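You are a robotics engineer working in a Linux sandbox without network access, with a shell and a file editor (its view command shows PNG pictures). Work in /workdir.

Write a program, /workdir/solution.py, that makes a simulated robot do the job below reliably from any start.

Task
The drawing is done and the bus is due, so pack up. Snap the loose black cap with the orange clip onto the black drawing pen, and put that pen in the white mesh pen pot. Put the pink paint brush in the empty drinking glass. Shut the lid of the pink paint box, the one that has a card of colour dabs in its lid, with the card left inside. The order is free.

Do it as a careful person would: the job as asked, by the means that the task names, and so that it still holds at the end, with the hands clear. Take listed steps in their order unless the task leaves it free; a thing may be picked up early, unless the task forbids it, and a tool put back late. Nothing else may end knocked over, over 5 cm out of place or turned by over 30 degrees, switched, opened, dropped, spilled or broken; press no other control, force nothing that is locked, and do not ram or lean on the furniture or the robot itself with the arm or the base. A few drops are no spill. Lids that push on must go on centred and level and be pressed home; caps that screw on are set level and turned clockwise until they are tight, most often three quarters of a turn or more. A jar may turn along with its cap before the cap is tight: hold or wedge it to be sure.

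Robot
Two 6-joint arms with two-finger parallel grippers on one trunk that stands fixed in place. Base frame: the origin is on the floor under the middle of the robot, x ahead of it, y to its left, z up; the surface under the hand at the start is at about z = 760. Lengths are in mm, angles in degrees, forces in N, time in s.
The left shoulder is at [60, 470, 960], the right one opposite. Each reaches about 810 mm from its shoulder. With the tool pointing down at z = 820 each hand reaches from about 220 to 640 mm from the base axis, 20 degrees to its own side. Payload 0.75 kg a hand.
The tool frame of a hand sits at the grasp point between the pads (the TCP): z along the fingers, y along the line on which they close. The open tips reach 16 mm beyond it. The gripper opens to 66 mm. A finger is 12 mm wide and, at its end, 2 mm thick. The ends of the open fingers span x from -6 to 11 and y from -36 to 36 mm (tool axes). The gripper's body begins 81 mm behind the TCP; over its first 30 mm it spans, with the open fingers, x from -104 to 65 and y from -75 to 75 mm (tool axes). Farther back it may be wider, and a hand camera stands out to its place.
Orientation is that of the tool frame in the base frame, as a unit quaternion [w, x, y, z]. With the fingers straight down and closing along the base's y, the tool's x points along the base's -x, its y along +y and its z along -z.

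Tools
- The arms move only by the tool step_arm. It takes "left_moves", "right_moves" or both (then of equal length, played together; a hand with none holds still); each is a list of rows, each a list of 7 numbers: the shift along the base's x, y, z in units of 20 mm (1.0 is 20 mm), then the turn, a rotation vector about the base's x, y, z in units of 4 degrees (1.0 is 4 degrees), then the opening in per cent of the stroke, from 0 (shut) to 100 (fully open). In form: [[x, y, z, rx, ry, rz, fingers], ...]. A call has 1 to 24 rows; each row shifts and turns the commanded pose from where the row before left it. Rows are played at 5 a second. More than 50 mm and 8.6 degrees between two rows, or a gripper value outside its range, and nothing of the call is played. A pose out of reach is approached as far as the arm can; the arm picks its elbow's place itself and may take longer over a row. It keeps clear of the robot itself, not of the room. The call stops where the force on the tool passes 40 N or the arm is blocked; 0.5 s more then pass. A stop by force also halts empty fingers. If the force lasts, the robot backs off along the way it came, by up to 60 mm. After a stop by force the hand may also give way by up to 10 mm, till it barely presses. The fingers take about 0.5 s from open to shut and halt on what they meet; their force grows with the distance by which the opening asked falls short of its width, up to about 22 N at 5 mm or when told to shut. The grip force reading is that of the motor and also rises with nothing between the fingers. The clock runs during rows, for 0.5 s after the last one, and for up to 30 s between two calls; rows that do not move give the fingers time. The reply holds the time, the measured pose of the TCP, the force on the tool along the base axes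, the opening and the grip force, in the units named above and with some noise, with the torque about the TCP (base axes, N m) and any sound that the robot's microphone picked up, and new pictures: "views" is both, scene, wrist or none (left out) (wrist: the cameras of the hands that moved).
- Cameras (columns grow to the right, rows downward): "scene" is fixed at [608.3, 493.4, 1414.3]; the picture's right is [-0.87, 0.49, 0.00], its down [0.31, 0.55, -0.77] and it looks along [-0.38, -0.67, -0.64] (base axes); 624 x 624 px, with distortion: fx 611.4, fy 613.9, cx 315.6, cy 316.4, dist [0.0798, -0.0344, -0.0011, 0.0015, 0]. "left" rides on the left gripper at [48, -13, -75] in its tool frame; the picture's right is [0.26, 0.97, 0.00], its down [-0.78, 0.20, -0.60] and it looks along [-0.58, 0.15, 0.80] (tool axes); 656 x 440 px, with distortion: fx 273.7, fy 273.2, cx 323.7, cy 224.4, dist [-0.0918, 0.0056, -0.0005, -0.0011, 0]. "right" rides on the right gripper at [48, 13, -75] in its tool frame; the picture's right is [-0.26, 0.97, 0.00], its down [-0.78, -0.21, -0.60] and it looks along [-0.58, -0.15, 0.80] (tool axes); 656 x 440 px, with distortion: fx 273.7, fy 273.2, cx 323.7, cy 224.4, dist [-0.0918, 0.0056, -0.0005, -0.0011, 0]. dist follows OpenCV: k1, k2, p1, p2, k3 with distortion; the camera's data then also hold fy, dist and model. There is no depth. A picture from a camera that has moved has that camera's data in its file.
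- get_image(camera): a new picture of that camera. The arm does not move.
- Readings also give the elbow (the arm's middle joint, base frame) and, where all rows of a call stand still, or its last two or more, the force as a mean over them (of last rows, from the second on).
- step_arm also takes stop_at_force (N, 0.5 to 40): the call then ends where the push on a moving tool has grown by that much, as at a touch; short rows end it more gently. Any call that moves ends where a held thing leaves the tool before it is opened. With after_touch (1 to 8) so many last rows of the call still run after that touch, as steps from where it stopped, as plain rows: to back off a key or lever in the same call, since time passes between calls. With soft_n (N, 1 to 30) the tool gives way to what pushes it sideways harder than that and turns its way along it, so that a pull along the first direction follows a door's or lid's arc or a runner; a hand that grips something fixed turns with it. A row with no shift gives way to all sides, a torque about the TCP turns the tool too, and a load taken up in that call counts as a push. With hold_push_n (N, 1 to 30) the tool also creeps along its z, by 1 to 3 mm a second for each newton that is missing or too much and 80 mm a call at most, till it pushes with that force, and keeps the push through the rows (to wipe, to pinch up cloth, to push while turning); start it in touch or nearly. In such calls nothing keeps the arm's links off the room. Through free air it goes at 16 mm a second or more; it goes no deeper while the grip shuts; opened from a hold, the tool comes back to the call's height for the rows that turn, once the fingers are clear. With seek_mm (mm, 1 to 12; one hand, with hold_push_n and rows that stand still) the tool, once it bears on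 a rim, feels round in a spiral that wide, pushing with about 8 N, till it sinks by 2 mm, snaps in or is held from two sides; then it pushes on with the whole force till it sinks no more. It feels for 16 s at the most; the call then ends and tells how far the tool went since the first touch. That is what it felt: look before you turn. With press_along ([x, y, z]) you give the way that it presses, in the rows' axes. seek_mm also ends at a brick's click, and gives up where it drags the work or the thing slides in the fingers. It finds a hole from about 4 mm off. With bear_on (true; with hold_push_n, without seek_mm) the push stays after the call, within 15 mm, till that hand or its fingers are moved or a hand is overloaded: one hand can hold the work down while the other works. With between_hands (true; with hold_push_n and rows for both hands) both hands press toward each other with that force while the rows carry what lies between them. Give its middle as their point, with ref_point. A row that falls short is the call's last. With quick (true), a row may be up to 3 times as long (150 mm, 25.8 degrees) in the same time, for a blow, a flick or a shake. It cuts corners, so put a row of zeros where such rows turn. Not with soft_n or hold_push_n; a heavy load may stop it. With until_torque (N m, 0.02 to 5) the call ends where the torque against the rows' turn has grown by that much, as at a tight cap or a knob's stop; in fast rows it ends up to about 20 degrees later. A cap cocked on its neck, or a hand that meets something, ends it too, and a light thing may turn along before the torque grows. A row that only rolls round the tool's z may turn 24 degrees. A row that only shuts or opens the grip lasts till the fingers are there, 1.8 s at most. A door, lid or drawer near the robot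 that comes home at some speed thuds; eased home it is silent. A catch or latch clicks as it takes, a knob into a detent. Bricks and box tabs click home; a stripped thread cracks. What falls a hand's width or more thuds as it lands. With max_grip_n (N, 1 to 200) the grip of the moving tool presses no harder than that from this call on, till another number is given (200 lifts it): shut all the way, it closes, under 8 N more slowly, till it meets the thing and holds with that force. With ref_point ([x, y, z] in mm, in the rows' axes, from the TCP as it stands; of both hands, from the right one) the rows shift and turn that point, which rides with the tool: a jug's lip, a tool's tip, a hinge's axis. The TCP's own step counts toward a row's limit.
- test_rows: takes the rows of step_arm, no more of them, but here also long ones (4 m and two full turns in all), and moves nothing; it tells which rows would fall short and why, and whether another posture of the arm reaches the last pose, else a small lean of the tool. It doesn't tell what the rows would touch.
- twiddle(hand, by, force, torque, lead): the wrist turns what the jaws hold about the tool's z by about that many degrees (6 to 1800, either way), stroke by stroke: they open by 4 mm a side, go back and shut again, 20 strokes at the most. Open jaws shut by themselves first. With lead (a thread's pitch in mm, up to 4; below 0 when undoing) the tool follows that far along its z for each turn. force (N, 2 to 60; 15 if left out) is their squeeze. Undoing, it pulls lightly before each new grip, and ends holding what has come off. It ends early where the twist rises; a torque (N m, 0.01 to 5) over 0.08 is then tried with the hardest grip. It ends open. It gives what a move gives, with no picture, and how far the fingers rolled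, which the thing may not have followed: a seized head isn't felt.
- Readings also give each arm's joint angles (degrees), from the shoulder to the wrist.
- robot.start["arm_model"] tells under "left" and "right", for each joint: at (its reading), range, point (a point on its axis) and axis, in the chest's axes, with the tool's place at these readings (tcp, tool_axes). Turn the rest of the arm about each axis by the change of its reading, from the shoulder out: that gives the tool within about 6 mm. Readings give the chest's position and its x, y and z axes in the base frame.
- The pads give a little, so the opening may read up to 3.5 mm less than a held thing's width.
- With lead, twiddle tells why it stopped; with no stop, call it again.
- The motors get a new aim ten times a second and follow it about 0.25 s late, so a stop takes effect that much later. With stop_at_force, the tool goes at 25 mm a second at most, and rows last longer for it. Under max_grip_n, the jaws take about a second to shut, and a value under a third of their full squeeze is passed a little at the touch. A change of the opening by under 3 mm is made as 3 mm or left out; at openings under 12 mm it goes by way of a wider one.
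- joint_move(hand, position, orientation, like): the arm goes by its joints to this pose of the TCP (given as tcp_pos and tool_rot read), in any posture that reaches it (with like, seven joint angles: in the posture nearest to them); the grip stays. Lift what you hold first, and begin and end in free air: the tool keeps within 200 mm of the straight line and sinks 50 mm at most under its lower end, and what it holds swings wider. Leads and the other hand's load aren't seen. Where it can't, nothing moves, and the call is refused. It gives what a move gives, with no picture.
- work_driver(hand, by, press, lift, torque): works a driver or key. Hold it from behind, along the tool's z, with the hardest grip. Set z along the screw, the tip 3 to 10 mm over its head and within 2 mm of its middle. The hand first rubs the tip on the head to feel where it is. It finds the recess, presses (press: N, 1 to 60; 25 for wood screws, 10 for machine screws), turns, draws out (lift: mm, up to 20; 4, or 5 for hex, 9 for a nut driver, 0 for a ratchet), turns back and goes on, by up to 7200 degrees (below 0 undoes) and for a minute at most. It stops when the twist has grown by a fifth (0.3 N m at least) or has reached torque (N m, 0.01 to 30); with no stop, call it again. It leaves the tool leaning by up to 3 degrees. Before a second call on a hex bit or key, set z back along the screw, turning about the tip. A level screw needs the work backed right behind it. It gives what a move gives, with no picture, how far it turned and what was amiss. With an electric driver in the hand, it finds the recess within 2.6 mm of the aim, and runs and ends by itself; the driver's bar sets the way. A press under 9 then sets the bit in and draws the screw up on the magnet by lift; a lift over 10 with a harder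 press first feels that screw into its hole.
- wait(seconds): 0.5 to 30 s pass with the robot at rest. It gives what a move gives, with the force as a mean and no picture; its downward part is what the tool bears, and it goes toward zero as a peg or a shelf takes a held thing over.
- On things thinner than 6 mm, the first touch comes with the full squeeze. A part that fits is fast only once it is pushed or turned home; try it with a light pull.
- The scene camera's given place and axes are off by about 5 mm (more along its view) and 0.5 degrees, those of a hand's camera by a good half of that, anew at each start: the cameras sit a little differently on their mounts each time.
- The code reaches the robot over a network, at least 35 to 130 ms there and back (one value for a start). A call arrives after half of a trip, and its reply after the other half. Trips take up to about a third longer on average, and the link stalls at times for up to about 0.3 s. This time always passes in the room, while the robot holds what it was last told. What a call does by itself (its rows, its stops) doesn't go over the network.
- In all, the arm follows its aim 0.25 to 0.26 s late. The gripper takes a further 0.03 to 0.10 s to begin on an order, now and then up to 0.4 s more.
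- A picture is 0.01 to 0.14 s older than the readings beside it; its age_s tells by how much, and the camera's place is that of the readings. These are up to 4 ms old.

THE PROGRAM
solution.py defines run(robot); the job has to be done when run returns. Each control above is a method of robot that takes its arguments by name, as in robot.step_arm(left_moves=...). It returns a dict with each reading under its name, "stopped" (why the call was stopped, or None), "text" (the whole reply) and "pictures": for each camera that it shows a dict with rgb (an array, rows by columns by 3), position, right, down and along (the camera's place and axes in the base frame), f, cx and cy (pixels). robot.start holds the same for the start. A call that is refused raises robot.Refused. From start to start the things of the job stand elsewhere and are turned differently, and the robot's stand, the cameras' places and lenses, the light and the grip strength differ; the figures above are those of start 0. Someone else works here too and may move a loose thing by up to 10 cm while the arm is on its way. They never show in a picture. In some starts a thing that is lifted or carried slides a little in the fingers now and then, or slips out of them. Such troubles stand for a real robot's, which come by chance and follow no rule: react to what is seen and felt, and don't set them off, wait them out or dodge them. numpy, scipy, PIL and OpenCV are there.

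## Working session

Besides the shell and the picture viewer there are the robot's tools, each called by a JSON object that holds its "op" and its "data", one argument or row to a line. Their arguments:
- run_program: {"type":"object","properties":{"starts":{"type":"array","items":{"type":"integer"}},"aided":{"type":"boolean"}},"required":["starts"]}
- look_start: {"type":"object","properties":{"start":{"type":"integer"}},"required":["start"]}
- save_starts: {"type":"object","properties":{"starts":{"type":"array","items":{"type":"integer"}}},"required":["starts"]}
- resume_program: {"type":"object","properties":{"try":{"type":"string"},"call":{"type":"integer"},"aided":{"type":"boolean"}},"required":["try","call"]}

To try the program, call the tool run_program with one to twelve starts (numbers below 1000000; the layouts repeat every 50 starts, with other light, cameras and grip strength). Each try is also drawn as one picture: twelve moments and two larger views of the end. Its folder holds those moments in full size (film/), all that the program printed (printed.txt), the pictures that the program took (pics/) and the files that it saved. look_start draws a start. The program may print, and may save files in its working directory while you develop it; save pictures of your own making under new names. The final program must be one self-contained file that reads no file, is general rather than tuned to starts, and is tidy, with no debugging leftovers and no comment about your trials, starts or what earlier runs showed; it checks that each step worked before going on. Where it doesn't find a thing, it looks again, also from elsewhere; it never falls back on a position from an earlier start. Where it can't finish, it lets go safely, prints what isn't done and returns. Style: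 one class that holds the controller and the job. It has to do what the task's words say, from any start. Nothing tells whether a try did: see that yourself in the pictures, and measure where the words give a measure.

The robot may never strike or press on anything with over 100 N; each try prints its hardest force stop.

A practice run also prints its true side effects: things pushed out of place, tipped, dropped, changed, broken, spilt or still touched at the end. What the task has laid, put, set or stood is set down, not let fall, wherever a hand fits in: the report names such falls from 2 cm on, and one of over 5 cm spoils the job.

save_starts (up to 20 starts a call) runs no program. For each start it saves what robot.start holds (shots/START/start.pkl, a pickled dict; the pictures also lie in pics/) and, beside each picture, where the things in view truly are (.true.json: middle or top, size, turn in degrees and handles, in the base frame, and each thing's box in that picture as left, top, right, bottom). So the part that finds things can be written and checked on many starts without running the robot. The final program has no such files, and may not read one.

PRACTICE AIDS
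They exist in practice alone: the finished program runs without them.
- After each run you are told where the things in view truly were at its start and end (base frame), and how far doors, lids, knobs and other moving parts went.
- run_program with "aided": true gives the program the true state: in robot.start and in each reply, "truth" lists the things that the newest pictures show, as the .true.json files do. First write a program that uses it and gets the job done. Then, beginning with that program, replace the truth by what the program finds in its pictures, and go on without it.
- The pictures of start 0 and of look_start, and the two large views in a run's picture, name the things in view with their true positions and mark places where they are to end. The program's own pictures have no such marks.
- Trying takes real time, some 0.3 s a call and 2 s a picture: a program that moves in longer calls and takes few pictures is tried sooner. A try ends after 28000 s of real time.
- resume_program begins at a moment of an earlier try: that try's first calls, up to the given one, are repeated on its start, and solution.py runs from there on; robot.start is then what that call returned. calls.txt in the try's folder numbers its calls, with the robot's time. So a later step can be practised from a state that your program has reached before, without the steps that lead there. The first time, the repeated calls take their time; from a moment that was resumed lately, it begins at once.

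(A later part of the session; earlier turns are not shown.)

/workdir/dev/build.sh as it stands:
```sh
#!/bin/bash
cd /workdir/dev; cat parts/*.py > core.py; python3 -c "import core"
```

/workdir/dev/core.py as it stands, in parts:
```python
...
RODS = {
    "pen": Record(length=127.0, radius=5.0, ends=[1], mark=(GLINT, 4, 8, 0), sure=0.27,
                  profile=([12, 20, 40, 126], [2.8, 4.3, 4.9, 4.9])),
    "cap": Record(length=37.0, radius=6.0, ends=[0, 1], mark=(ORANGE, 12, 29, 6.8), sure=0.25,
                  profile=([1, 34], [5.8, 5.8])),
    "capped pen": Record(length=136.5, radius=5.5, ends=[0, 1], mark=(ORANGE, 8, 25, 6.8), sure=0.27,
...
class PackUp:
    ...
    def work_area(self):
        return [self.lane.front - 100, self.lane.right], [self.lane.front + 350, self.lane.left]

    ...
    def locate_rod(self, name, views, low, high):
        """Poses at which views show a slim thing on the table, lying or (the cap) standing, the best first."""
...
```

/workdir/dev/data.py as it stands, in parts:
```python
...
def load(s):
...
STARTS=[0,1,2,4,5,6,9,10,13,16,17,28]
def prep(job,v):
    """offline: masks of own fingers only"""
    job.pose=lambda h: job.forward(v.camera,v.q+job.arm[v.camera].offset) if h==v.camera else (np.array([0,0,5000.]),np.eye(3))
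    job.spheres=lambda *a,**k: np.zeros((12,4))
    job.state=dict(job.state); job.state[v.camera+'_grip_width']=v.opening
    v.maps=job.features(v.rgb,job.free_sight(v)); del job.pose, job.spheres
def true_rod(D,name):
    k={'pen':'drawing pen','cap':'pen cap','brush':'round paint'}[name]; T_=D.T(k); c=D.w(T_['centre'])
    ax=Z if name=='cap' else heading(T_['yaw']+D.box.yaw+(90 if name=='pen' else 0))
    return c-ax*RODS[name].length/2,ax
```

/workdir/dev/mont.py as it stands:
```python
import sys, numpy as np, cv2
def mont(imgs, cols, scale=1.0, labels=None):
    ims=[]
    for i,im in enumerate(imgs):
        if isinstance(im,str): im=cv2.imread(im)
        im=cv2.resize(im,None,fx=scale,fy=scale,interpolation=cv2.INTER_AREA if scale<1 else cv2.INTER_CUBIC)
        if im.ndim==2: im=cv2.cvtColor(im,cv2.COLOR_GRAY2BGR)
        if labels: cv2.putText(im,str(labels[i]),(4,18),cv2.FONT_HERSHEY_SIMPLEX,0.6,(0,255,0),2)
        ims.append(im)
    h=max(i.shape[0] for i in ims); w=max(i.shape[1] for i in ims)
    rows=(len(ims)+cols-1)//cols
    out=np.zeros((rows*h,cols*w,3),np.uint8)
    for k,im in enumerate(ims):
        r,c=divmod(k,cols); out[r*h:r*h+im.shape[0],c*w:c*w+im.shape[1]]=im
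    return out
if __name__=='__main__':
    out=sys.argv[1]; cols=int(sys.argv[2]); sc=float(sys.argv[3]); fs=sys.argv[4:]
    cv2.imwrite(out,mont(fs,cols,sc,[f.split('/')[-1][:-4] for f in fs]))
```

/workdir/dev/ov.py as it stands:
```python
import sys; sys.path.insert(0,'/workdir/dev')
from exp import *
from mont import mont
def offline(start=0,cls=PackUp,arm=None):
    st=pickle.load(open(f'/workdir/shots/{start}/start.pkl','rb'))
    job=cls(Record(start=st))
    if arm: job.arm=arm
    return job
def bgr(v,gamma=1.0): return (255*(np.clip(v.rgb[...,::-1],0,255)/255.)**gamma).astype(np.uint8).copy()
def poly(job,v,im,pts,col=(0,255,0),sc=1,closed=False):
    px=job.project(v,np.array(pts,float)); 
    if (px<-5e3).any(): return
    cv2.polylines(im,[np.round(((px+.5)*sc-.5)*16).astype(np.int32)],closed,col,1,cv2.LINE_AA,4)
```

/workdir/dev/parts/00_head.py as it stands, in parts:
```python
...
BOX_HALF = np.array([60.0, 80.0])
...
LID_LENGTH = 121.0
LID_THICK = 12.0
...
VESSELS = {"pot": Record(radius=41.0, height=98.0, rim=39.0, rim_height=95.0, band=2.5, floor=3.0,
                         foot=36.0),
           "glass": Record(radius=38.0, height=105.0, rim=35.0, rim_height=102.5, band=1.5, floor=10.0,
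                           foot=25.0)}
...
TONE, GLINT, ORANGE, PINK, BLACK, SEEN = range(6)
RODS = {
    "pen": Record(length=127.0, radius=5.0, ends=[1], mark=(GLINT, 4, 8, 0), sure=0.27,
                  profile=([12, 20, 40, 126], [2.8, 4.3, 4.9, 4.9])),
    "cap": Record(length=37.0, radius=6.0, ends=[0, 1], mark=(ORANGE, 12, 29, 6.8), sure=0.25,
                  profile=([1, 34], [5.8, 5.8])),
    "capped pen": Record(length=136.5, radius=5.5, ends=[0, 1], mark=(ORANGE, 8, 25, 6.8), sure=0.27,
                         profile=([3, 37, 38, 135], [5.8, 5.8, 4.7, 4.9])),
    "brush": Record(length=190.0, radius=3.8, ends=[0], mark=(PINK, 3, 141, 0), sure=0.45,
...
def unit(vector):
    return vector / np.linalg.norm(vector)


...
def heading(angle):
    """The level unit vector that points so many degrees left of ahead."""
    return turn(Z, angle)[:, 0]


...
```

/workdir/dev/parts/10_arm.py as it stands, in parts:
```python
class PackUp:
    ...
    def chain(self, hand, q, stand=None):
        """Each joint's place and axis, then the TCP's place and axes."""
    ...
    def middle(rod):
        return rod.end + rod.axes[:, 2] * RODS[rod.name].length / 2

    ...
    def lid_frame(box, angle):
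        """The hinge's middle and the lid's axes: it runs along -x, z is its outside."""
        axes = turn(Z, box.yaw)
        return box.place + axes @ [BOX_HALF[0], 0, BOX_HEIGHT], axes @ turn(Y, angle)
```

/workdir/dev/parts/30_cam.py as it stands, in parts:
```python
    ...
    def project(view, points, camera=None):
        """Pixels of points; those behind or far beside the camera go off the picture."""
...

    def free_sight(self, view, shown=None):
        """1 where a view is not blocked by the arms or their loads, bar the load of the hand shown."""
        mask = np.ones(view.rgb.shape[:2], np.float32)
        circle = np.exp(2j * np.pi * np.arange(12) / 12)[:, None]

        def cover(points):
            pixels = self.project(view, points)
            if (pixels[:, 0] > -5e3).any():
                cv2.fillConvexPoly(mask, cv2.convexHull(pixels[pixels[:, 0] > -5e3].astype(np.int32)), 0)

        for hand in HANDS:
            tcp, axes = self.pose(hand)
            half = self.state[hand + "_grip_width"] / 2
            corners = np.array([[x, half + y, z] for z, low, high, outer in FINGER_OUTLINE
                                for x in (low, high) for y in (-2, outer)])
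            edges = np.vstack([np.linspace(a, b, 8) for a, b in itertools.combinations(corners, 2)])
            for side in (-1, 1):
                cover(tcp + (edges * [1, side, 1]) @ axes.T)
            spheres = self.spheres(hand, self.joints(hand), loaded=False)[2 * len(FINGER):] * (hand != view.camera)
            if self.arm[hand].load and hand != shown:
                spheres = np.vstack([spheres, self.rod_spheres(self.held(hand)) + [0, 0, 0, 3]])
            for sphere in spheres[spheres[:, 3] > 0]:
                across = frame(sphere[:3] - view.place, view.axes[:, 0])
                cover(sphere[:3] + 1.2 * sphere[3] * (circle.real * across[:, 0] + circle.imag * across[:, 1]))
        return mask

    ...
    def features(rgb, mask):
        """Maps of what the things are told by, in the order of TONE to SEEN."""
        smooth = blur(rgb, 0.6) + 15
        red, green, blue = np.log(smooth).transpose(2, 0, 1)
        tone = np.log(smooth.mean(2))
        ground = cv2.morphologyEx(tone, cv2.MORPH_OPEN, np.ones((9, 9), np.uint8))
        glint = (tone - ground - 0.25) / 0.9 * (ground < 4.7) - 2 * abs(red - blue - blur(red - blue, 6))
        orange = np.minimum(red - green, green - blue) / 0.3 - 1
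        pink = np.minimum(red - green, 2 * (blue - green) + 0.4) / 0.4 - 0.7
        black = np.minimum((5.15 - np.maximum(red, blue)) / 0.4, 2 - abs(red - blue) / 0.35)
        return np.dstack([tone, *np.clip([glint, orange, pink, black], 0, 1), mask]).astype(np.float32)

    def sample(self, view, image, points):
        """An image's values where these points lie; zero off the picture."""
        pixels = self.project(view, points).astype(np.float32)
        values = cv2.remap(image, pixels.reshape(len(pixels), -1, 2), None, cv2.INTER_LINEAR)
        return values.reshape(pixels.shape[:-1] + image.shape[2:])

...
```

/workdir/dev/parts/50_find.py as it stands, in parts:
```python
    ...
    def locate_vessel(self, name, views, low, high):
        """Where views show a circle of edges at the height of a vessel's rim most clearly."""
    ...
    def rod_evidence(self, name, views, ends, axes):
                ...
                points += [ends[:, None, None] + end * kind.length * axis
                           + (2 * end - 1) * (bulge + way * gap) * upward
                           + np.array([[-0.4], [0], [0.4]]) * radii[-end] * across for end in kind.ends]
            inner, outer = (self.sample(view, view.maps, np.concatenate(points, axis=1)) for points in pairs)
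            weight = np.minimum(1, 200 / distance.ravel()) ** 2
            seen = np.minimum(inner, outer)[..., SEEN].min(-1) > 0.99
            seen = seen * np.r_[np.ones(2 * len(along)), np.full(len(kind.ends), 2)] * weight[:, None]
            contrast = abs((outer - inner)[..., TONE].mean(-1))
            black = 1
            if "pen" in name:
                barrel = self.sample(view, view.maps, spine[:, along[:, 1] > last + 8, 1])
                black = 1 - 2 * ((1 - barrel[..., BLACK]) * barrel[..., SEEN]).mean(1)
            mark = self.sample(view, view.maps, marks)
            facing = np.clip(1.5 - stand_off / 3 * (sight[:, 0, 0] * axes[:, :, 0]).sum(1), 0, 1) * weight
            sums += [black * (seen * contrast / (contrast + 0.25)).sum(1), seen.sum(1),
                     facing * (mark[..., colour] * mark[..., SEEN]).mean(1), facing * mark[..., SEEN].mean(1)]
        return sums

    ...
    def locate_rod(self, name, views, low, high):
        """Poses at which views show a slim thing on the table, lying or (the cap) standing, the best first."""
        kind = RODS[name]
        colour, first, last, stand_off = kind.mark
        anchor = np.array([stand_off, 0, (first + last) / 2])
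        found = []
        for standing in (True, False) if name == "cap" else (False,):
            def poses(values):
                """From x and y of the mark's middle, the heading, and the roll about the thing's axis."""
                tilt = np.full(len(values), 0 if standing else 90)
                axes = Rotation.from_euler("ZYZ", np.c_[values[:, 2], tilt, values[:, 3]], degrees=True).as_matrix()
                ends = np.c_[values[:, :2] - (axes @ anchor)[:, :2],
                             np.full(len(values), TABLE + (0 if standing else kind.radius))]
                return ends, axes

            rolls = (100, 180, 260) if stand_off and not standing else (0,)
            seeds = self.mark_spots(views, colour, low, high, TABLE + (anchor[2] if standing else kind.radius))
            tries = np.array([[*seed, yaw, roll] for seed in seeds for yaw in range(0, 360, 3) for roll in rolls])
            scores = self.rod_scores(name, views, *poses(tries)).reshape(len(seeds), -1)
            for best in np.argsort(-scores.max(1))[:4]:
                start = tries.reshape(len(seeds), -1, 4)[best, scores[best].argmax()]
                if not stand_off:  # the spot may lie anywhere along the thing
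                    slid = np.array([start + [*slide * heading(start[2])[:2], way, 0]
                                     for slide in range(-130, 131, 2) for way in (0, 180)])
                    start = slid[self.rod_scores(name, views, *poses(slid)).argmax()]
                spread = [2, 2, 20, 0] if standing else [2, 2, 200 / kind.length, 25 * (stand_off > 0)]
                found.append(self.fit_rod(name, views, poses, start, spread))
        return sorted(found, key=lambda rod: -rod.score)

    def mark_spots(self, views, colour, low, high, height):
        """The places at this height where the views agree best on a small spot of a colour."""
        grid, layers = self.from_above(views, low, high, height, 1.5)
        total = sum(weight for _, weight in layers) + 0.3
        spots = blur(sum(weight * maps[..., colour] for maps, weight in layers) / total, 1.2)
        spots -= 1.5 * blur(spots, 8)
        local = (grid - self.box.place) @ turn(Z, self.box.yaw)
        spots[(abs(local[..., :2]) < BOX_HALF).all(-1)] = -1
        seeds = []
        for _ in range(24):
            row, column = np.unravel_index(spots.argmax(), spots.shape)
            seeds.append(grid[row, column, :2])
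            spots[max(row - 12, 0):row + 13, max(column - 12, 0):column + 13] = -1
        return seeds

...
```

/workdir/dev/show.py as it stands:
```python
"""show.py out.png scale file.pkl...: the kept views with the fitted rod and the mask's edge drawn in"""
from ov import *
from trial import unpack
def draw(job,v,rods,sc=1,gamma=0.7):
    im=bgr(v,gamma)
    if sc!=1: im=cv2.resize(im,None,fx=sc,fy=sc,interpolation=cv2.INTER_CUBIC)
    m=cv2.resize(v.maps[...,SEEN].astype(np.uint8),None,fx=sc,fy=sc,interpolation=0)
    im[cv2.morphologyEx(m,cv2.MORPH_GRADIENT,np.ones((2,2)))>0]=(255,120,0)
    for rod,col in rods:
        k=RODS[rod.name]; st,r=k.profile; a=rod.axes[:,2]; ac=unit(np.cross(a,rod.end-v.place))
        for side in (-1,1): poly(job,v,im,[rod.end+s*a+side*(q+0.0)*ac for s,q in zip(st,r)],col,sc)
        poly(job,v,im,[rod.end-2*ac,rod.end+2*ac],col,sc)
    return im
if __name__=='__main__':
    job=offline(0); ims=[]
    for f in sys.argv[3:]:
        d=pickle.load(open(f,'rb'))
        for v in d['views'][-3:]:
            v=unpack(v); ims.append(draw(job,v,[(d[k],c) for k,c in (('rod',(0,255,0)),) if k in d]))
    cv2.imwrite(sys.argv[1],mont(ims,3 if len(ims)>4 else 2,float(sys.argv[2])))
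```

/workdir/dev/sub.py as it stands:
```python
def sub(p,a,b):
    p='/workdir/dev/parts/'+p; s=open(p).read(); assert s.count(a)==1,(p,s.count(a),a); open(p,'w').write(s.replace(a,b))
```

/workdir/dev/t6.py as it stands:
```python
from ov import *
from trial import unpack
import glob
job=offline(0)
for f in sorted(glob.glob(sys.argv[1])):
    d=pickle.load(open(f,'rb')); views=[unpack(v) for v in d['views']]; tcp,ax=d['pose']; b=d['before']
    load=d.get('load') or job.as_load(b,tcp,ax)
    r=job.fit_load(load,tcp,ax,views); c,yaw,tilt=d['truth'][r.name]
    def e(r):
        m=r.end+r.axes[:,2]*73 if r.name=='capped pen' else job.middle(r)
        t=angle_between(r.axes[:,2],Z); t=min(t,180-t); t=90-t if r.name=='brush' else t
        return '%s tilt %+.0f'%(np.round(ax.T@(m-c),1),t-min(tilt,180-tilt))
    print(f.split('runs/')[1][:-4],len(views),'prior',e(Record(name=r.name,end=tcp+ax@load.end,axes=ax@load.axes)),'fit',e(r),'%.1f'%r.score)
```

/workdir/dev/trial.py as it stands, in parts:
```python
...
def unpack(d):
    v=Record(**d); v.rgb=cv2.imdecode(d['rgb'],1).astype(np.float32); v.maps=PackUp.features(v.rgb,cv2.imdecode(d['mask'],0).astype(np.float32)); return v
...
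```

```bash
cd /workdir/dev; cat ../runs/029_start0/out.txt; python3 - <<'E'
from ov import *
import re
job=offline(0); out=pickle.load(open('../runs/029_start0/probe.pkl','rb'))
from collections import Counter
print(Counter(re.sub(r'[\d.]+','N',t)[:110] for p,t in out).most_common(8))
for path,t in out:
    q=path[-1]; pl,_,tcp,ax=job.chain('left',q)
    if 'in reach' not in t: print(np.round(q),np.round(tcp),np.round(pl[3]),t[28:140])
E
```

```text
[[-175.  175.]
 [-104.   70.]
 [   2.  178.]
 [-175.  175.]
 [-105.  126.]
 [-175.  175.]]
[('every row is in reach', 300)]
```

```bash
cd /workdir; sed -n '164,170p;198,206p' runs/026_start0/calls.txt; ls runs/026_start0/film; ls runs/026_start0/pics | sed -n '1,400p' | tr '\n' ' ' | cut -c1-1500; cat runs/027_start0/out.txt | head
```

```text
164 328.0 s step_arm
165 329.4 s step_arm
166 330.4 s wait
167 330.5 s get_image
168 333.0 s step_arm
169 338.7 s step_arm
170 344.1 s step_arm
198 404.1 s step_arm
199 406.3 s step_arm
200 407.4 s wait
201 407.4 s get_image
202 411.4 s step_arm
203 412.2 s joint_move
204 413.6 s step_arm
205 414.5 s joint_move
206 415.8 s step_arm
00_0s.png
01_37s.png
02_99s.png
03_151s.png
04_238s.png
05_339s.png
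06_536s.png
07_723s.png
08_799s.png
09_878s.png
10_1088s.png
11_1272s.png
000_left.json 000_left.png 000_right.json 000_right.png 000_scene.json 000_scene.png 005_left.json 005_left.png 009_left.json 009_left.png 012_left.json 012_left.png 016_left.json 016_left.png 020_left.json 020_left.png 025_left.json 025_left.png 029_left.json 029_left.png 033_left.json 033_left.png 037_left.json 037_left.png 040_left.json 040_left.png 045_right.json 045_right.png 049_right.json 049_right.png 054_right.json 054_right.png 058_right.json 058_right.png 062_right.json 062_right.png 065_right.json 065_right.png 072_right.json 072_right.png 077_right.json 077_right.png 082_right.json 082_right.png 086_right.json 086_right.png 089_right.json 089_right.png 093_right.json 093_right.png 096_right.json 096_right.png 100_right.json 100_right.png 103_right.json 103_right.png 106_right.json 106_right.png 110_right.json 110_right.png 115_left.json 115_left.png 118_left.json 118_left.png 122_left.json 122_left.png 126_left.json 126_left.png 144_right.json 144_right.png 148_right.json 148_right.png 154_right.json 154_right.png 160_right.json 160_right.png 171_left.json 171_left.png 176_left.json 176_left.png 179_left.json 179_left.png 184_left.json 184_left.png 188_left.json 188_left.png 191_left.json 191_left.png 196_left.json 196_left.png 200_left.json 200_left.png 208_left.json 208_left.png 215_left.json 215_left.png 218_left.json 218_left.png 222_left.json 222_left.png 227_left.json 227_left.png 230_left.json 230_left.png 234_left.json 234_left.png 239_left.json 239_left.
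[ 11.03   1.81 124.24  36.77  47.89  91.72] (array([ 386.32, -315.66,  906.03]), array([[ 0.22,  0.97,  0.1 ],
       [ 0.85, -0.24,  0.48],
       [ 0.49, -0.02, -0.87]])) 65.5346580729113 0 {'name': 'drinking glass', 'centre': [423.0, -315.0, 803.0], 'size': [74.0, 72.0, 105.0], 'yaw': 137.0, 'tilt': 75, 'foot_top_z': [739.0, 866.0]} {'name': 'black drawing pen', 'centre': [387.0, -312.0, 885.0], 'size': [10.0, 10.0, 127.0], 'yaw': 152.0, 'tilt': 35, 'foot_top_z': [829.0, 940.0]} [ 39.09 -22.07 102.29  -0.46  99.58   4.08] [ 247.78  321.36 1110.63]
```

```bash
cd /workdir; python3 - <<'E'
import json
for n in (160,171,176,196,200,208):
    for c in ('left','right'):
        try: d=json.load(open(f'runs/026_start0/pics/{n:03d}_{c}.json')); print(n,c,d['position'],d['along'],d['right'])
        except Exception as e: pass
E
python3 -c "
import cv2
a=[cv2.imread('/workdir/runs/026_start0/film/'+f) for f in ('05_339s.png',)]
print(a[0].shape)"
```

```text
160 right [443.2, -195.6, 868.8] [0.2754, 0.7925, -0.5442] [-0.9611, 0.2394, -0.1377]
171 left [263.9, -27.3, 944.3] [0.8061, 0.0092, -0.5916] [-0.0198, 0.9997, -0.0115]
176 left [397.2, -4.7, 985.7] [-0.3159, -0.1212, -0.941] [0.3565, -0.9343, 0.0007]
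196 left [278.4, 139.7, 937.2] [0.0145, 0.8307, -0.5566] [-0.995, -0.0434, -0.0907]
200 left [287.6, 385.2, 878.1] [-0.327, -0.7978, -0.5067] [0.5357, -0.5982, 0.5959]
208 left [251.8, 416.7, 934.7] [-0.0632, -0.8337, -0.5486] [0.8741, -0.3115, 0.3726]
(400, 640, 3)
```

View /workdir/runs/026_start0/film/05_339s.png

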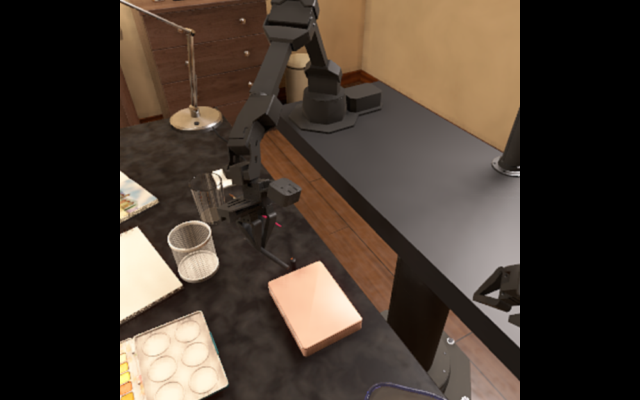

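```bash
cd /workdir/dev; cat t4.py t7.py; ls ../runs/02[0-6]*/v*find* | sed 's/.*runs.//' | tr '\n' ' '
```

```text
from data import *
for s in STARTS:
    D=load(s); job=D.job; t0=time.time()
    for v in D.views: prep(job,v)
    out=[]
    for n,k in (('pot','pen pot'),('glass','drinking')):
        r=job.things[n]=job.locate_vessel(n,D.views,*job.work_area()); out+=[n,(r.place-D.w(D.T(k)['centre']))[:2],'%.2f %.2f'%(r.score,r.white)]
    print(s,*out,'%.1f'%(time.time()-t0))
    for n in ('pen','cap','brush'):
        t0=time.time(); F=job.locate_rod(n,D.views,*job.work_area()); e,a=true_rod(D,n); r=F[0]
        o=[f for f in F if np.linalg.norm(f.end-r.end)>15]
        print('   ',n,r.end-e,'%.1f  %.2f'%(angle_between(r.axes[:,2],a),r.score),'next %.2f'%(o[0].score) if o else '','t %.1f'%(time.time()-t0), round(bearing(r.axes[:,0])) if n=='cap' else '')
from ov import *
from trial import unpack
job=offline(0); ims=[]
def rect(f,i,key='before',lo=-12,hi=70):
    d=pickle.load(open(f,'rb')); v=unpack(d['views'][i]); r=d[key]; a=r.axes[:,2]; ac=unit(np.cross(a,r.end-v.place))
    s,t=np.meshgrid(np.arange(lo,hi,0.125),np.arange(-10,10,0.125)); im=job.sample(v,v.rgb,r.end+s[...,None]*a+t[...,None]*ac)
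    im=(255*(im[...,::-1]/255)**0.6).astype(np.uint8).copy()
    for k in range(-10,hi,5): x=int((k-lo)*8); cv2.line(im,(x,0),(x,14 if k%10==0 else 7),(0,0,255),1)
    for k in (-5,0,5): cv2.line(im,(0,80+8*k),(14,80+8*k),(0,0,255),1)
    ims.append(im)
import glob
R='../runs/026_start'
rect(R+'16/v07_inspect_pen.pkl',2); rect(R+'2/v07_inspect_pen.pkl',2); rect(glob.glob(R+'5/*inspect_pen.pkl')[0],2)
rect(R+'16/v03_inspect_pen.pkl',0); rect(R+'16/v03_inspect_pen.pkl',1); rect(R+'2/v03_inspect_pen.pkl',0);rect(R+'2/v03_inspect_pen.pkl',1)
rect(R+'16/v02_hover_pen.pkl',0,'rod'); rect(R+'0/v02_hover_pen.pkl',0,'rod'); rect(R+'16/v06_inspect_cap.pkl',1)
cv2.imwrite('../view/a.png',mont(ims,2,1))
020_start0/v01_find_pen.pkl 021_start0/v01_find_pen.pkl 021_start0/v03_find_cap.pkl 021_start0/v04_find_cap.pkl 021_start0/v05_find_cap.pkl 022_start0/v01_find_pen.pkl 022_start0/v03_find_cap.pkl 022_start0/v10_find_pot.pkl 022_start0/v12_find_brush.pkl 022_start0/v14_find_brush.pkl 022_start0/v16_find_brush.pkl 023_start0/v12_find_brush.pkl 024_start0/v12_find_brush.pkl 026_start0/v01_find_pen.pkl 026_start0/v04_find_cap.pkl 026_start0/v11_find_pot.pkl 026_start0/v13_find_brush.pkl 026_start16/v01_find_pen.pkl 026_start16/v04_find_cap.pkl 026_start2/v01_find_pen.pkl 026_start2/v04_find_cap.pkl 026_start5/v01_find_pen.pkl 026_start5/v03_find_cap.pkl 026_start5/v05_find_cap.pkl 026_start5/v10_find_pot.pkl 026_start5/v12_find_brush.pkl 026_start5/v14_find_glass.pkl 
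```

```bash
cd /workdir/dev; export OMP_NUM_THREADS=1; cat > t4.py <<'E'
from data import *
from trial import unpack
from multiprocessing import Pool
def survey(s):
    D=load(s); job=D.job; job.vessels={}; job.rods={}
    for a in job.arm.values(): a.load=None
    for v in D.views: prep(job,v)
    out=['%2d'%s]
    for n in ('pen','cap','brush'):
        F=job.locate_rod(n,D.views,*job.work_area()); e,a=true_rod(D,n); c=e+a*RODS[n].length/2
        g=[f for f in F if np.linalg.norm(job.middle(f)-c)<12 and (n=='brush' or f.axes[:,2]@a>0.9)]; o=[f for f in F if np.linalg.norm(job.middle(f)-c)>25]
        out+=['|',n,'%.2f'%g[0].score if g else ' -- ','false %.2f'%(o[0].score if o else 0),np.round(job.middle(g[0])-c)[:2] if g else '']
    return ' '.join(map(str,out))
def close(f):
    d=pickle.load(open(f,'rb')); n=d['rod'].name; job=offline(0); job.box=d['box']; job.lane=d['lane']
    views=[unpack(v) for v in d['views'][-3:]]; c=d['truth'][n][0]
    F=job.locate_rod(n,views,c-170,c+170); g=[x for x in F if np.linalg.norm(job.middle(x)-c)<12 and x.axes[:,2]@d['rod'].axes[:,2]>.9]; o=[x for x in F if not any(x is y for y in g)]
    return '%s %s %s false %.2f (was %.2f) %s'%(f[8:-4],'%.2f'%g[0].score if g else '--',np.round(job.middle(g[0])-c,1) if g else '',o[0].score if o else 0,d['rod'].score,np.round(job.middle(o[0])-c) if o else '')
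if __name__=='__main__':
    P=Pool(2)
    if 's' in sys.argv[1]:
        for r in P.imap(survey,STARTS): print(r,flush=True)
    if 'c' in sys.argv[1]:
        for r in P.imap(close,[f for f in sorted(glob.glob(sys.argv[2] if len(sys.argv)>2 else '../runs/02[26]*/v*find*')) if f[-7:-4] in('pen','cap','ush')]): print(r,flush=True)
E
./build.sh; time python3 t4.py sc
```

```text
 0 | pen 0.35 false 0.00 [ 0. -0.] | cap 0.37 false 0.12 [0. 1.] | brush 0.66 false 0.00 [ 1. -1.]
 1 | pen 0.27 false 0.00 [ 0. -0.] | cap 0.30 false 0.14 [-0.  0.] | brush 0.56 false 0.00 [-1.  1.]
 2 | pen 0.26 false 0.14 [ 1. -1.] | cap 0.33 false 0.13 [1. 1.] | brush 0.62 false 0.00 [2. 1.]
 4 | pen 0.28 false 0.17 [ 0. -1.] | cap 0.36 false 0.17 [1. 2.] | brush 0.64 false 0.00 [0. 1.]
 5 | pen 0.28 false 0.12 [-0. -1.] | cap 0.37 false 0.18 [0. 1.] | brush 0.60 false 0.00 [-0. -1.]
 6 | pen 0.31 false 0.15 [ 1. -0.] | cap 0.30 false 0.20 [-1. -0.] | brush 0.61 false 0.00 [ 0. -0.]
 9 | pen 0.30 false 0.09 [ 1. -0.] | cap 0.29 false 0.27 [1. 2.] | brush 0.66 false 0.00 [1. 1.]
10 | pen 0.32 false 0.11 [ 1. -0.] | cap 0.27 false 0.18 [0. 1.] | brush 0.65 false 0.00 [ 2. -0.]
13 | pen 0.27 false 0.12 [ 1. -0.] | cap 0.28 false 0.18 [1. 1.] | brush 0.67 false 0.00 [1. 0.]
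16 | pen 0.19 false 0.12 [ 3. -1.] | cap 0.19 false 0.12 [ 2. -0.] | brush 0.57 false 0.00 [ 3. -2.]
17 | pen 0.19 false 0.18 [ 0. -0.] | cap 0.24 false 0.12 [0. 0.] | brush 0.60 false 0.00 [-1. -1.]
28 | pen 0.27 false 0.16 [ 2. -1.] | cap 0.28 false 0.17 [2. 1.] | brush 0.58 false 0.49 [3. 1.]
022_start0/v01_find_pen 0.35 [ 0.2 -0.5  0. ] false 0.17 (was 0.35) [  1. -11.   0.]
022_start0/v03_find_cap 0.27 [0.3 1.1 0.5] false 0.24 (was 0.27) [-136.  156.    0.]
022_start0/v12_find_brush 0.71 [ 0.4 -0.2  0.8] false 0.00 (was 0.71) 
022_start0/v14_find_brush 0.73 [ 1.  -1.4  0.8] false 0.00 (was 0.73) 
022_start0/v16_find_brush 0.73 [ 1.2 -1.7  0.8] false 0.00 (was 0.73) 
026_start0/v01_find_pen 0.28 [-0.1  0.   0. ] false 0.26 (was 0.28) [  54. -182.    0.]
026_start0/v04_find_cap 0.37 [-0.3  1.1  0.5] false 0.26 (was 0.37) [-135.  -31.    0.]
026_start0/v13_find_brush 0.75 [ 0.2 -1.1  0.8] false 0.00 (was 0.75) 
026_start16/v01_find_pen 0.30 [ 1.7 -0.5  0. ] false 0.14 (was 0.30) [  2. -17.   0.]
026_start16/v04_find_cap 0.33 [0.9 1.9 0.5] false 0.24 (was 0.33) [-102.  -33.  -12.]
026_start2/v01_find_pen 0.31 [ 1.6 -0.5  0. ] false 0.14 (was 0.31) [-149. -162.    0.]
026_start2/v04_find_cap 0.43 [2.  1.  0.5] false 0.22 (was 0.43) [  61. -127.  -12.]
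026_start5/v01_find_pen 0.35 [-0.6 -1.   0. ] false 0.15 (was 0.35) [  0. -17.   0.]
026_start5/v03_find_cap 0.28 [0.8 1.4 0.5] false 0.14 (was 0.28) [-103.   16.  -12.]
026_start5/v05_find_cap 0.26 [-0.4  1.3  0.5] false 0.13 (was 0.26) [-108.  -15.  -12.]
026_start5/v12_find_brush 0.73 [-0.6 -1.1  0.8] false 0.00 (was 0.73) 
real	0m36.881s
user	1m7.128s
sys	0m5.227s
```

```bash
cd /workdir/dev; export OMP_NUM_THREADS=1; python3 - <<'E'
from show import *
import glob
job=offline(0); ims=[]
fs=sorted(glob.glob('../runs/02[26]_start[05]/*inspect_cap.pkl'))+sorted(glob.glob('../runs/026_start5/*inspect_pen.pkl'))
for f in fs:
    d=pickle.load(open(f,'rb')); print(f,len(d['views']))
    for v in d['views']:
        v=unpack(v)
        if v.camera=='left': ims.append(bgr(v,0.6))
cv2.imwrite('../view/a.png',mont(ims[:6],3,0.8))
E
```

```text
../runs/022_start0/v05_inspect_cap.pkl 2
../runs/022_start0/v07_inspect_cap.pkl 2
../runs/026_start0/v06_inspect_cap.pkl 3
../runs/026_start0/v08_inspect_cap.pkl 3
../runs/026_start5/v07_inspect_cap.pkl 3
../runs/026_start5/v08_inspect_pen.pkl 3
```

View /workdir/view/a.png

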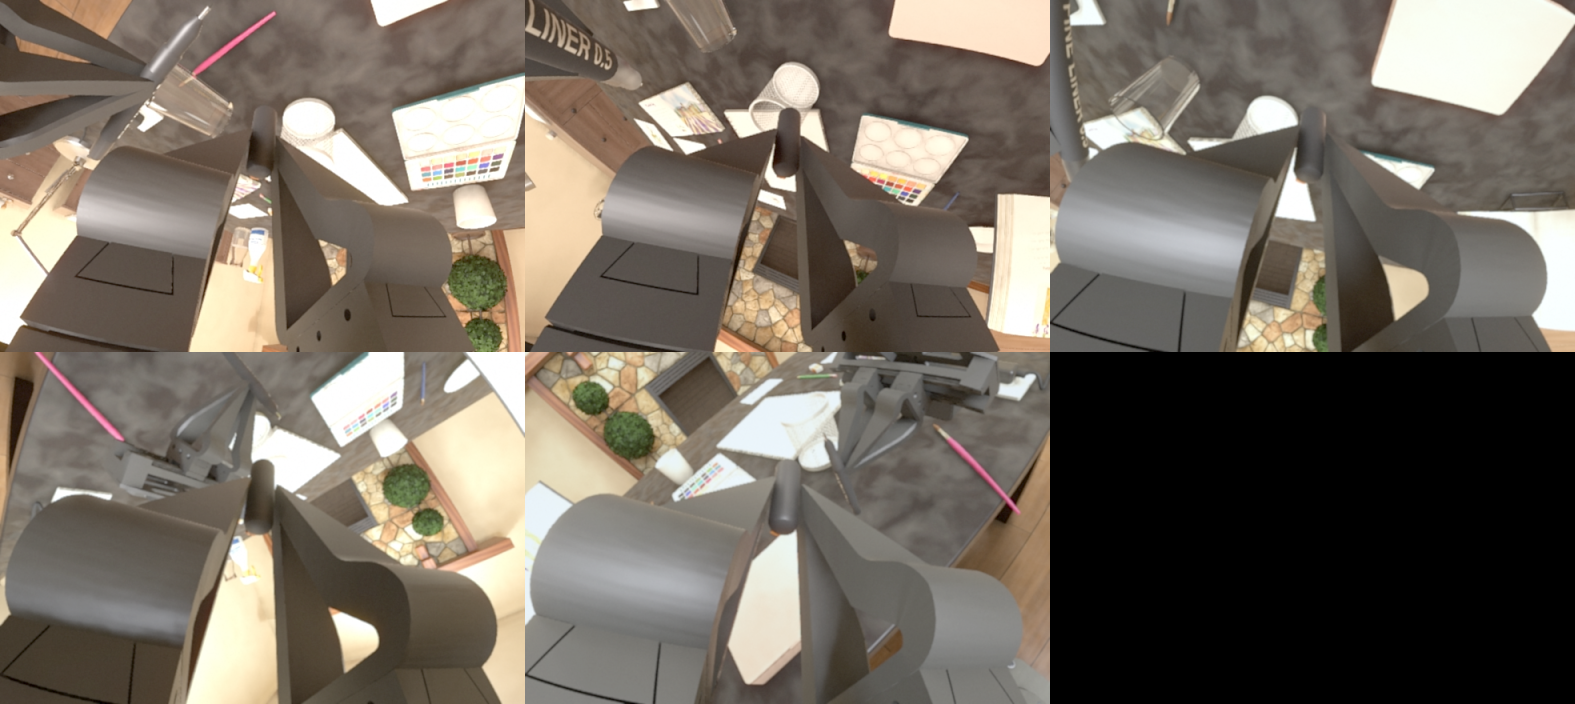

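```bash
cd /workdir/dev; export OMP_NUM_THREADS=1; python3 - <<'E'
from sub import sub
sub('00_head.py','''    "pen": Record(length=127.0, radius=5.0, ends=[1], mark=(GLINT, 4, 8, 0), sure=0.27,
                  profile=([12, 20, 40, 126], [2.8, 4.3, 4.9, 4.9])),
    "cap": Record(length=37.0, radius=6.0, ends=[0, 1], mark=(ORANGE, 12, 29, 6.8), sure=0.25,
                  profile=([1, 34], [5.8, 5.8])),
    "capped pen": Record(length=136.5, radius=5.5, ends=[0, 1], mark=(ORANGE, 8, 25, 6.8), sure=0.27,
                         profile=([3, 37, 38, 135], [5.8, 5.8, 4.7, 4.9])),''','''    "pen": Record(length=127.0, radius=5.0, ends=[1], mark=(GLINT, 2.5, 7.5, 0), sure=0.24,
                  profile=([9, 14, 26, 28, 45, 126], [2.0, 3.9, 4.0, 4.7, 4.9, 4.9])),
    "cap": Record(length=37.0, radius=5.7, ends=[0, 1], mark=(ORANGE, 12, 29, 6.8), sure=0.22,
                  profile=([2, 34], [5.5, 5.5])),
    "capped pen": Record(length=136.5, radius=5.5, ends=[0, 1], mark=(ORANGE, 8, 25, 6.8), sure=0.24,
                         profile=([3, 37, 38, 135], [5.5, 5.5, 4.7, 4.9])),''')
sub('30_cam.py','''        orange = np.minimum(red - green, green - blue) / 0.3 - 1
''','''        orange = np.minimum(red - green, green - blue) / 0.3 - 1
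        orange -= 3 * np.maximum(cv2.morphologyEx(orange, cv2.MORPH_OPEN, np.ones((15, 15), np.uint8)) + 0.5, 0)
''')
sub('50_find.py','''            black = 1
            if "pen" in name:
                barrel = self.sample(view, view.maps, spine[:, along[:, 1] > last + 8, 1])
                black = 1 - 2 * ((1 - barrel[..., BLACK]) * barrel[..., SEEN]).mean(1)
''','''            black = 1
            if name != "brush":
                flanks = self.sample(view, view.maps, spine[:, :, 1:2] + [[-0.5], [0.5]] * radius[:, 1:2] * across)
                black = 1 - 2 * ((1 - flanks[..., BLACK]) * flanks[..., SEEN]).min(-1).mean(1)
''')
sub('50_find.py','''        anchor = np.array([stand_off, 0, (first + last) / 2])
        found = []
''','''        anchor = np.array([stand_off, 0, (first + last) / 2])
        views = [self.without_hidden(view) for view in views]
        found = []
''')
sub('50_find.py','''    def mark_spots(self''','''    def without_hidden(self, view):
        """A view in which the table behind the vessels and the box's lid counts as not seen."""
        hinge, axes = self.lid_frame(self.box, self.box.lid)
        corners = itertools.product((0, -LID_LENGTH), (-BOX_HALF[1], BOX_HALF[1]), (0, LID_THICK))
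        solids = [hinge + np.array(list(corners)) @ axes.T]
        for name, vessel in self.vessels.items():
            kind = VESSELS[name]
            solids.append([vessel.place + radius * heading(angle) + height * Z for angle in range(0, 360, 20)
                           for radius, height in ((kind.foot + 3, 0), (kind.radius, kind.height))])
        mask = view.maps[..., SEEN].copy()
        for points in solids:
            self.cover(view, mask, np.array(points))
        return Record(**{**vars(view), "maps": np.dstack([view.maps[..., :SEEN], mask])})

    def mark_spots(self''')
sub('30_cam.py','''        def cover(points):
            pixels = self.project(view, points)
            if (pixels[:, 0] > -5e3).any():
                cv2.fillConvexPoly(mask, cv2.convexHull(pixels[pixels[:, 0] > -5e3].astype(np.int32)), 0)

''','')
sub('30_cam.py','''        circle = np.exp(2j * np.pi * np.arange(12) / 12)[:, None]

''','''        circle = np.exp(2j * np.pi * np.arange(12) / 12)[:, None]
''')
sub('30_cam.py','cover(tcp + (edges','self.cover(view, mask, tcp + (edges')
sub('30_cam.py','''                cover(sphere[:3] + 1.2 * sphere[3] * (circle.real * across[:, 0] + circle.imag * across[:, 1]))
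''','''                ring = circle.real * across[:, 0] + circle.imag * across[:, 1]
                self.cover(view, mask, sphere[:3] + 1.2 * sphere[3] * ring)
''')
sub('30_cam.py','''    def free_sight(self''','''    def cover(self, view, mask, points):
        """Clears a mask where a view shows the solid that these points span."""
        pixels = self.project(view, points)
        pixels = pixels[pixels[:, 0] > -5e3]
        if len(pixels):
            cv2.fillConvexPoly(mask, cv2.convexHull(pixels.astype(np.int32)), 0)

    def free_sight(self''')
E
python3 - <<'E'
s=open('t4.py').read()
s=s.replace("    out=['%2d'%s]\n","    out=['%2d'%s]\n    for n in VESSELS: job.vessels[n]=job.locate_vessel(n,D.views,*job.work_area())\n").replace("job.lane=d['lane']","job.lane=d['lane']; job.vessels=d['vessels']")
open('t4.py','w').write(s)
E
./build.sh; time python3 t4.py sc; python3 t6.py '../runs/026*/*inspect_*pen.pkl'
```

```text
 0 | pen 0.36 false 0.22 [0. 1.] | cap 0.32 false 0.09 [ 2. -0.] | brush 0.66 false 0.00 [ 1. -1.]
 1 | pen 0.29 false 0.00 [0. 0.] | cap 0.30 false 0.09 [-0.  2.] | brush 0.56 false 0.00 [-1.  1.]
 2 | pen 0.28 false 0.25 [ 0. -0.] | cap 0.24 false 0.12 [2. 1.] | brush 0.62 false 0.00 [2. 1.]
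 4 | pen 0.28 false 0.19 [ 0. -1.] | cap 0.33 false 0.11 [-0.  2.] | brush 0.64 false 0.00 [0. 1.]
 5 | pen 0.29 false 0.18 [-0. -0.] | cap 0.21 false 0.09 [0. 2.] | brush 0.60 false 0.00 [-0. -1.]
 6 | pen 0.31 false 0.18 [ 1. -0.] | cap 0.32 false 0.14 [-2.  0.] | brush 0.61 false 0.00 [ 0. -0.]
 9 | pen 0.31 false 0.15 [1. 0.] | cap 0.22 false 0.12 [3. 2.] | brush 0.66 false 0.00 [1. 1.]
10 | pen 0.31 false 0.18 [1. 0.] | cap 0.26 false 0.14 [-1. -0.] | brush 0.65 false 0.00 [ 2. -0.]
13 | pen 0.27 false 0.19 [1. 1.] | cap 0.28 false 0.13 [-0.  1.] | brush 0.67 false 0.00 [1. 0.]
16 | pen 0.23 false 0.17 [2. 0.] | cap 0.15 false 0.11 [0. 1.] | brush 0.57 false 0.00 [ 3. -2.]
17 | pen 0.23 false 0.23 [-0.  0.] | cap 0.12 false 0.07 [2. 0.] | brush 0.60 false 0.00 [-1. -1.]
28 | pen 0.33 false 0.19 [ 1. -1.] | cap 0.24 false 0.09 [3. 1.] | brush 0.58 false 0.49 [3. 1.]
022_start0/v01_find_pen 0.33 [0.2 0.3 0. ] false 0.31 (was 0.35) [ -89. -148.    0.]
022_start0/v03_find_cap 0.24 [0.5 1.3 0.5] false 0.12 (was 0.27) [ 13.   2. -12.]
022_start0/v12_find_brush 0.71 [ 0.4 -0.2  0.8] false 0.00 (was 0.71) 
022_start0/v14_find_brush 0.73 [ 1.  -1.4  0.8] false 0.00 (was 0.73) 
022_start0/v16_find_brush 0.73 [ 1.2 -1.7  0.8] false 0.00 (was 0.73) 
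026_start0/v01_find_pen 0.27 [-0.1  0.4  0. ] false 0.33 (was 0.28) [  58. -186.    0.]
026_start0/v04_find_cap 0.32 [-0.6  1.3  0.5] false 0.10 (was 0.37) [ 35.  14. -12.]
026_start0/v13_find_brush 0.75 [ 0.2 -1.1  0.8] false 0.00 (was 0.75) 
026_start16/v01_find_pen 0.30 [1.5 0.1 0. ] false 0.10 (was 0.30) [  3. -37.   0.]
026_start16/v04_find_cap 0.34 [1.  1.7 0.5] false 0.18 (was 0.33) [  9.   7. -12.]
026_start2/v01_find_pen 0.30 [1.5 0.8 0. ] false 0.19 (was 0.31) [-80. -89.   0.]
026_start2/v04_find_cap 0.43 [2.3 0.8 0.5] false 0.18 (was 0.43) [  61. -128.  -12.]
026_start5/v01_find_pen 0.36 [-0.8 -0.5  0. ] false 0.28 (was 0.35) [-116. -109.    0.]
026_start5/v03_find_cap 0.28 [0.8 1.3 0.5] false 0.09 (was 0.28) [  5.   9. -12.]
026_start5/v05_find_cap 0.27 [-0.5  1.1  0.5] false 0.11 (was 0.26) [ 14.   4. -12.]
026_start5/v12_find_brush 0.73 [-0.6 -1.1  0.8] false 0.00 (was 0.73) 
026_start0/v07_inspect_pen 3 prior [1.4 0.1 9.7] tilt -40 fit [ 0.8  0.1 -1.3] tilt -2 3.8
026_start0/v09_inspect_pen 3 prior [ 2.6  1.4 -2.8] tilt +1 fit [1.8 1.4 1.2] tilt -1 8.9
026_start0/v10_inspect_cappedpen 3 prior [-2.9 -0.2  2.9] tilt -1 fit [-0.1 -0.2  0.7] tilt -0 19.3
026_start0/v12_inspect_cappedpen 3 prior [ 3.2 -1.7 -2.3] tilt +0 fit [ 0.9 -1.7 -0.4] tilt -0 22.1
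026_start16/v03_inspect_pen 3 prior [-2.2  0.2 -0.2] tilt -0 fit [-1.4  0.2  1. ] tilt -0 13.2
026_start16/v07_inspect_pen 3 prior [-3.2  0.9  0.4] tilt -1 fit [-0.6  0.9 -0.4] tilt -0 2.9
026_start16/v09_inspect_pen 3 prior [ 1.4  0.8 -1.6] tilt -7 fit [ 2.7  0.8 -1.4] tilt -3 0.7
026_start16/v11_inspect_pen 3 prior [ 1.8  1.2 -0.3] tilt -1 fit [3.  1.2 0.2] tilt +0 6.4
026_start2/v03_inspect_pen 3 prior [-0.6 -0.5  0.2] tilt -0 fit [ 0.4 -0.5  1. ] tilt +1 16.4
026_start2/v07_inspect_pen 3 prior [ 1.   1.2 -1.5] tilt +1 fit [ 1.8  1.2 -1.9] tilt +3 6.3
026_start2/v09_inspect_pen 3 prior [ 3.6  1.3 -2.1] tilt -3 fit [ 5.7  1.3 -2.9] tilt -3 6.8
026_start2/v11_inspect_pen 3 prior [ 7.9  0.8 -2.5] tilt +3 fit [2.3 0.8 0.1] tilt +2 3.4
026_start5/v08_inspect_pen 3 prior [ 0.9 -0.2 -2.8] tilt +0 fit [ 0.9 -0.2 -0.8] tilt +0 8.8
026_start5/v09_inspect_cappedpen 3 prior [-0.8 -0.4  0.1] tilt +0 fit [ 0.1 -0.4 -2.4] tilt +0 18.0
026_start5/v11_inspect_cappedpen 3 prior [-2.7  1.4 -1.8] tilt -2 fit [-1.5  1.4  2.8] tilt +1 19.6
real	0m41.422s
user	1m14.465s
sys	0m7.026s
```

```bash
cd /workdir/dev; export OMP_NUM_THREADS=1; python3 - <<'E'
from sub import sub
sub('50_find.py','''                flanks = self.sample(view, view.maps, spine[:, :, 1:2] + [[-0.5], [0.5]] * radius[:, 1:2] * across)
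                black = 1 - 2 * ((1 - flanks[..., BLACK]) * flanks[..., SEEN]).min(-1).mean(1)
''','''                body = self.sample(view, view.maps, spine + [[-0.5], [0], [0.5]] * radius * across)
                black = 1 - 2.5 * np.median((1 - body[..., BLACK]) * body[..., SEEN], axis=-1).mean(1)
''')
E
./build.sh; cat > t8.py <<'E'
from data import *
from trial import unpack
ims=[]
def rect(job,v,r,lo=-15,hi=140):
    a=r.axes[:,2]; ac=unit(np.cross(a,job.middle(r)-v.place))
    s,t=np.meshgrid(np.arange(lo,hi,1/3),np.arange(-14,14,1/3)); P=r.end+s[...,None]*a+t[...,None]*ac; im=job.sample(v,v.rgb,P)
    im=(255*(im[...,::-1]/255)**0.6); im[...,0]+=60*(job.sample(v,v.maps,P)[...,SEEN]<.9); im=np.clip(im,0,255).astype(np.uint8).copy()
    cv2.putText(im,'%.2f'%r.score,(2,14),0,.5,(0,255,0)); return im
for f in sorted(glob.glob('../runs/02[26]*/v*find_pen*')):
    d=pickle.load(open(f,'rb')); n='pen'; job=offline(0); job.box=d['box']; job.lane=d['lane']; job.vessels=d['vessels']
    views=[unpack(v) for v in d['views'][-3:]]; c=d['truth'][n][0]
    F=job.locate_rod(n,views,c-170,c+170); g=[x for x in F if np.linalg.norm(job.middle(x)-c)<12 and x.axes[:,2]@d['rod'].axes[:,2]>.9]; o=[x for x in F if np.linalg.norm(job.middle(x)-c)>40]
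    for r in g[:1]+o[:1]: ims+=[rect(job,job.without_hidden(v),r) for v in views]
cv2.imwrite('../view/a.png',mont(ims,3,1))
E
python3 t8.py
```

```text
(no output)
```

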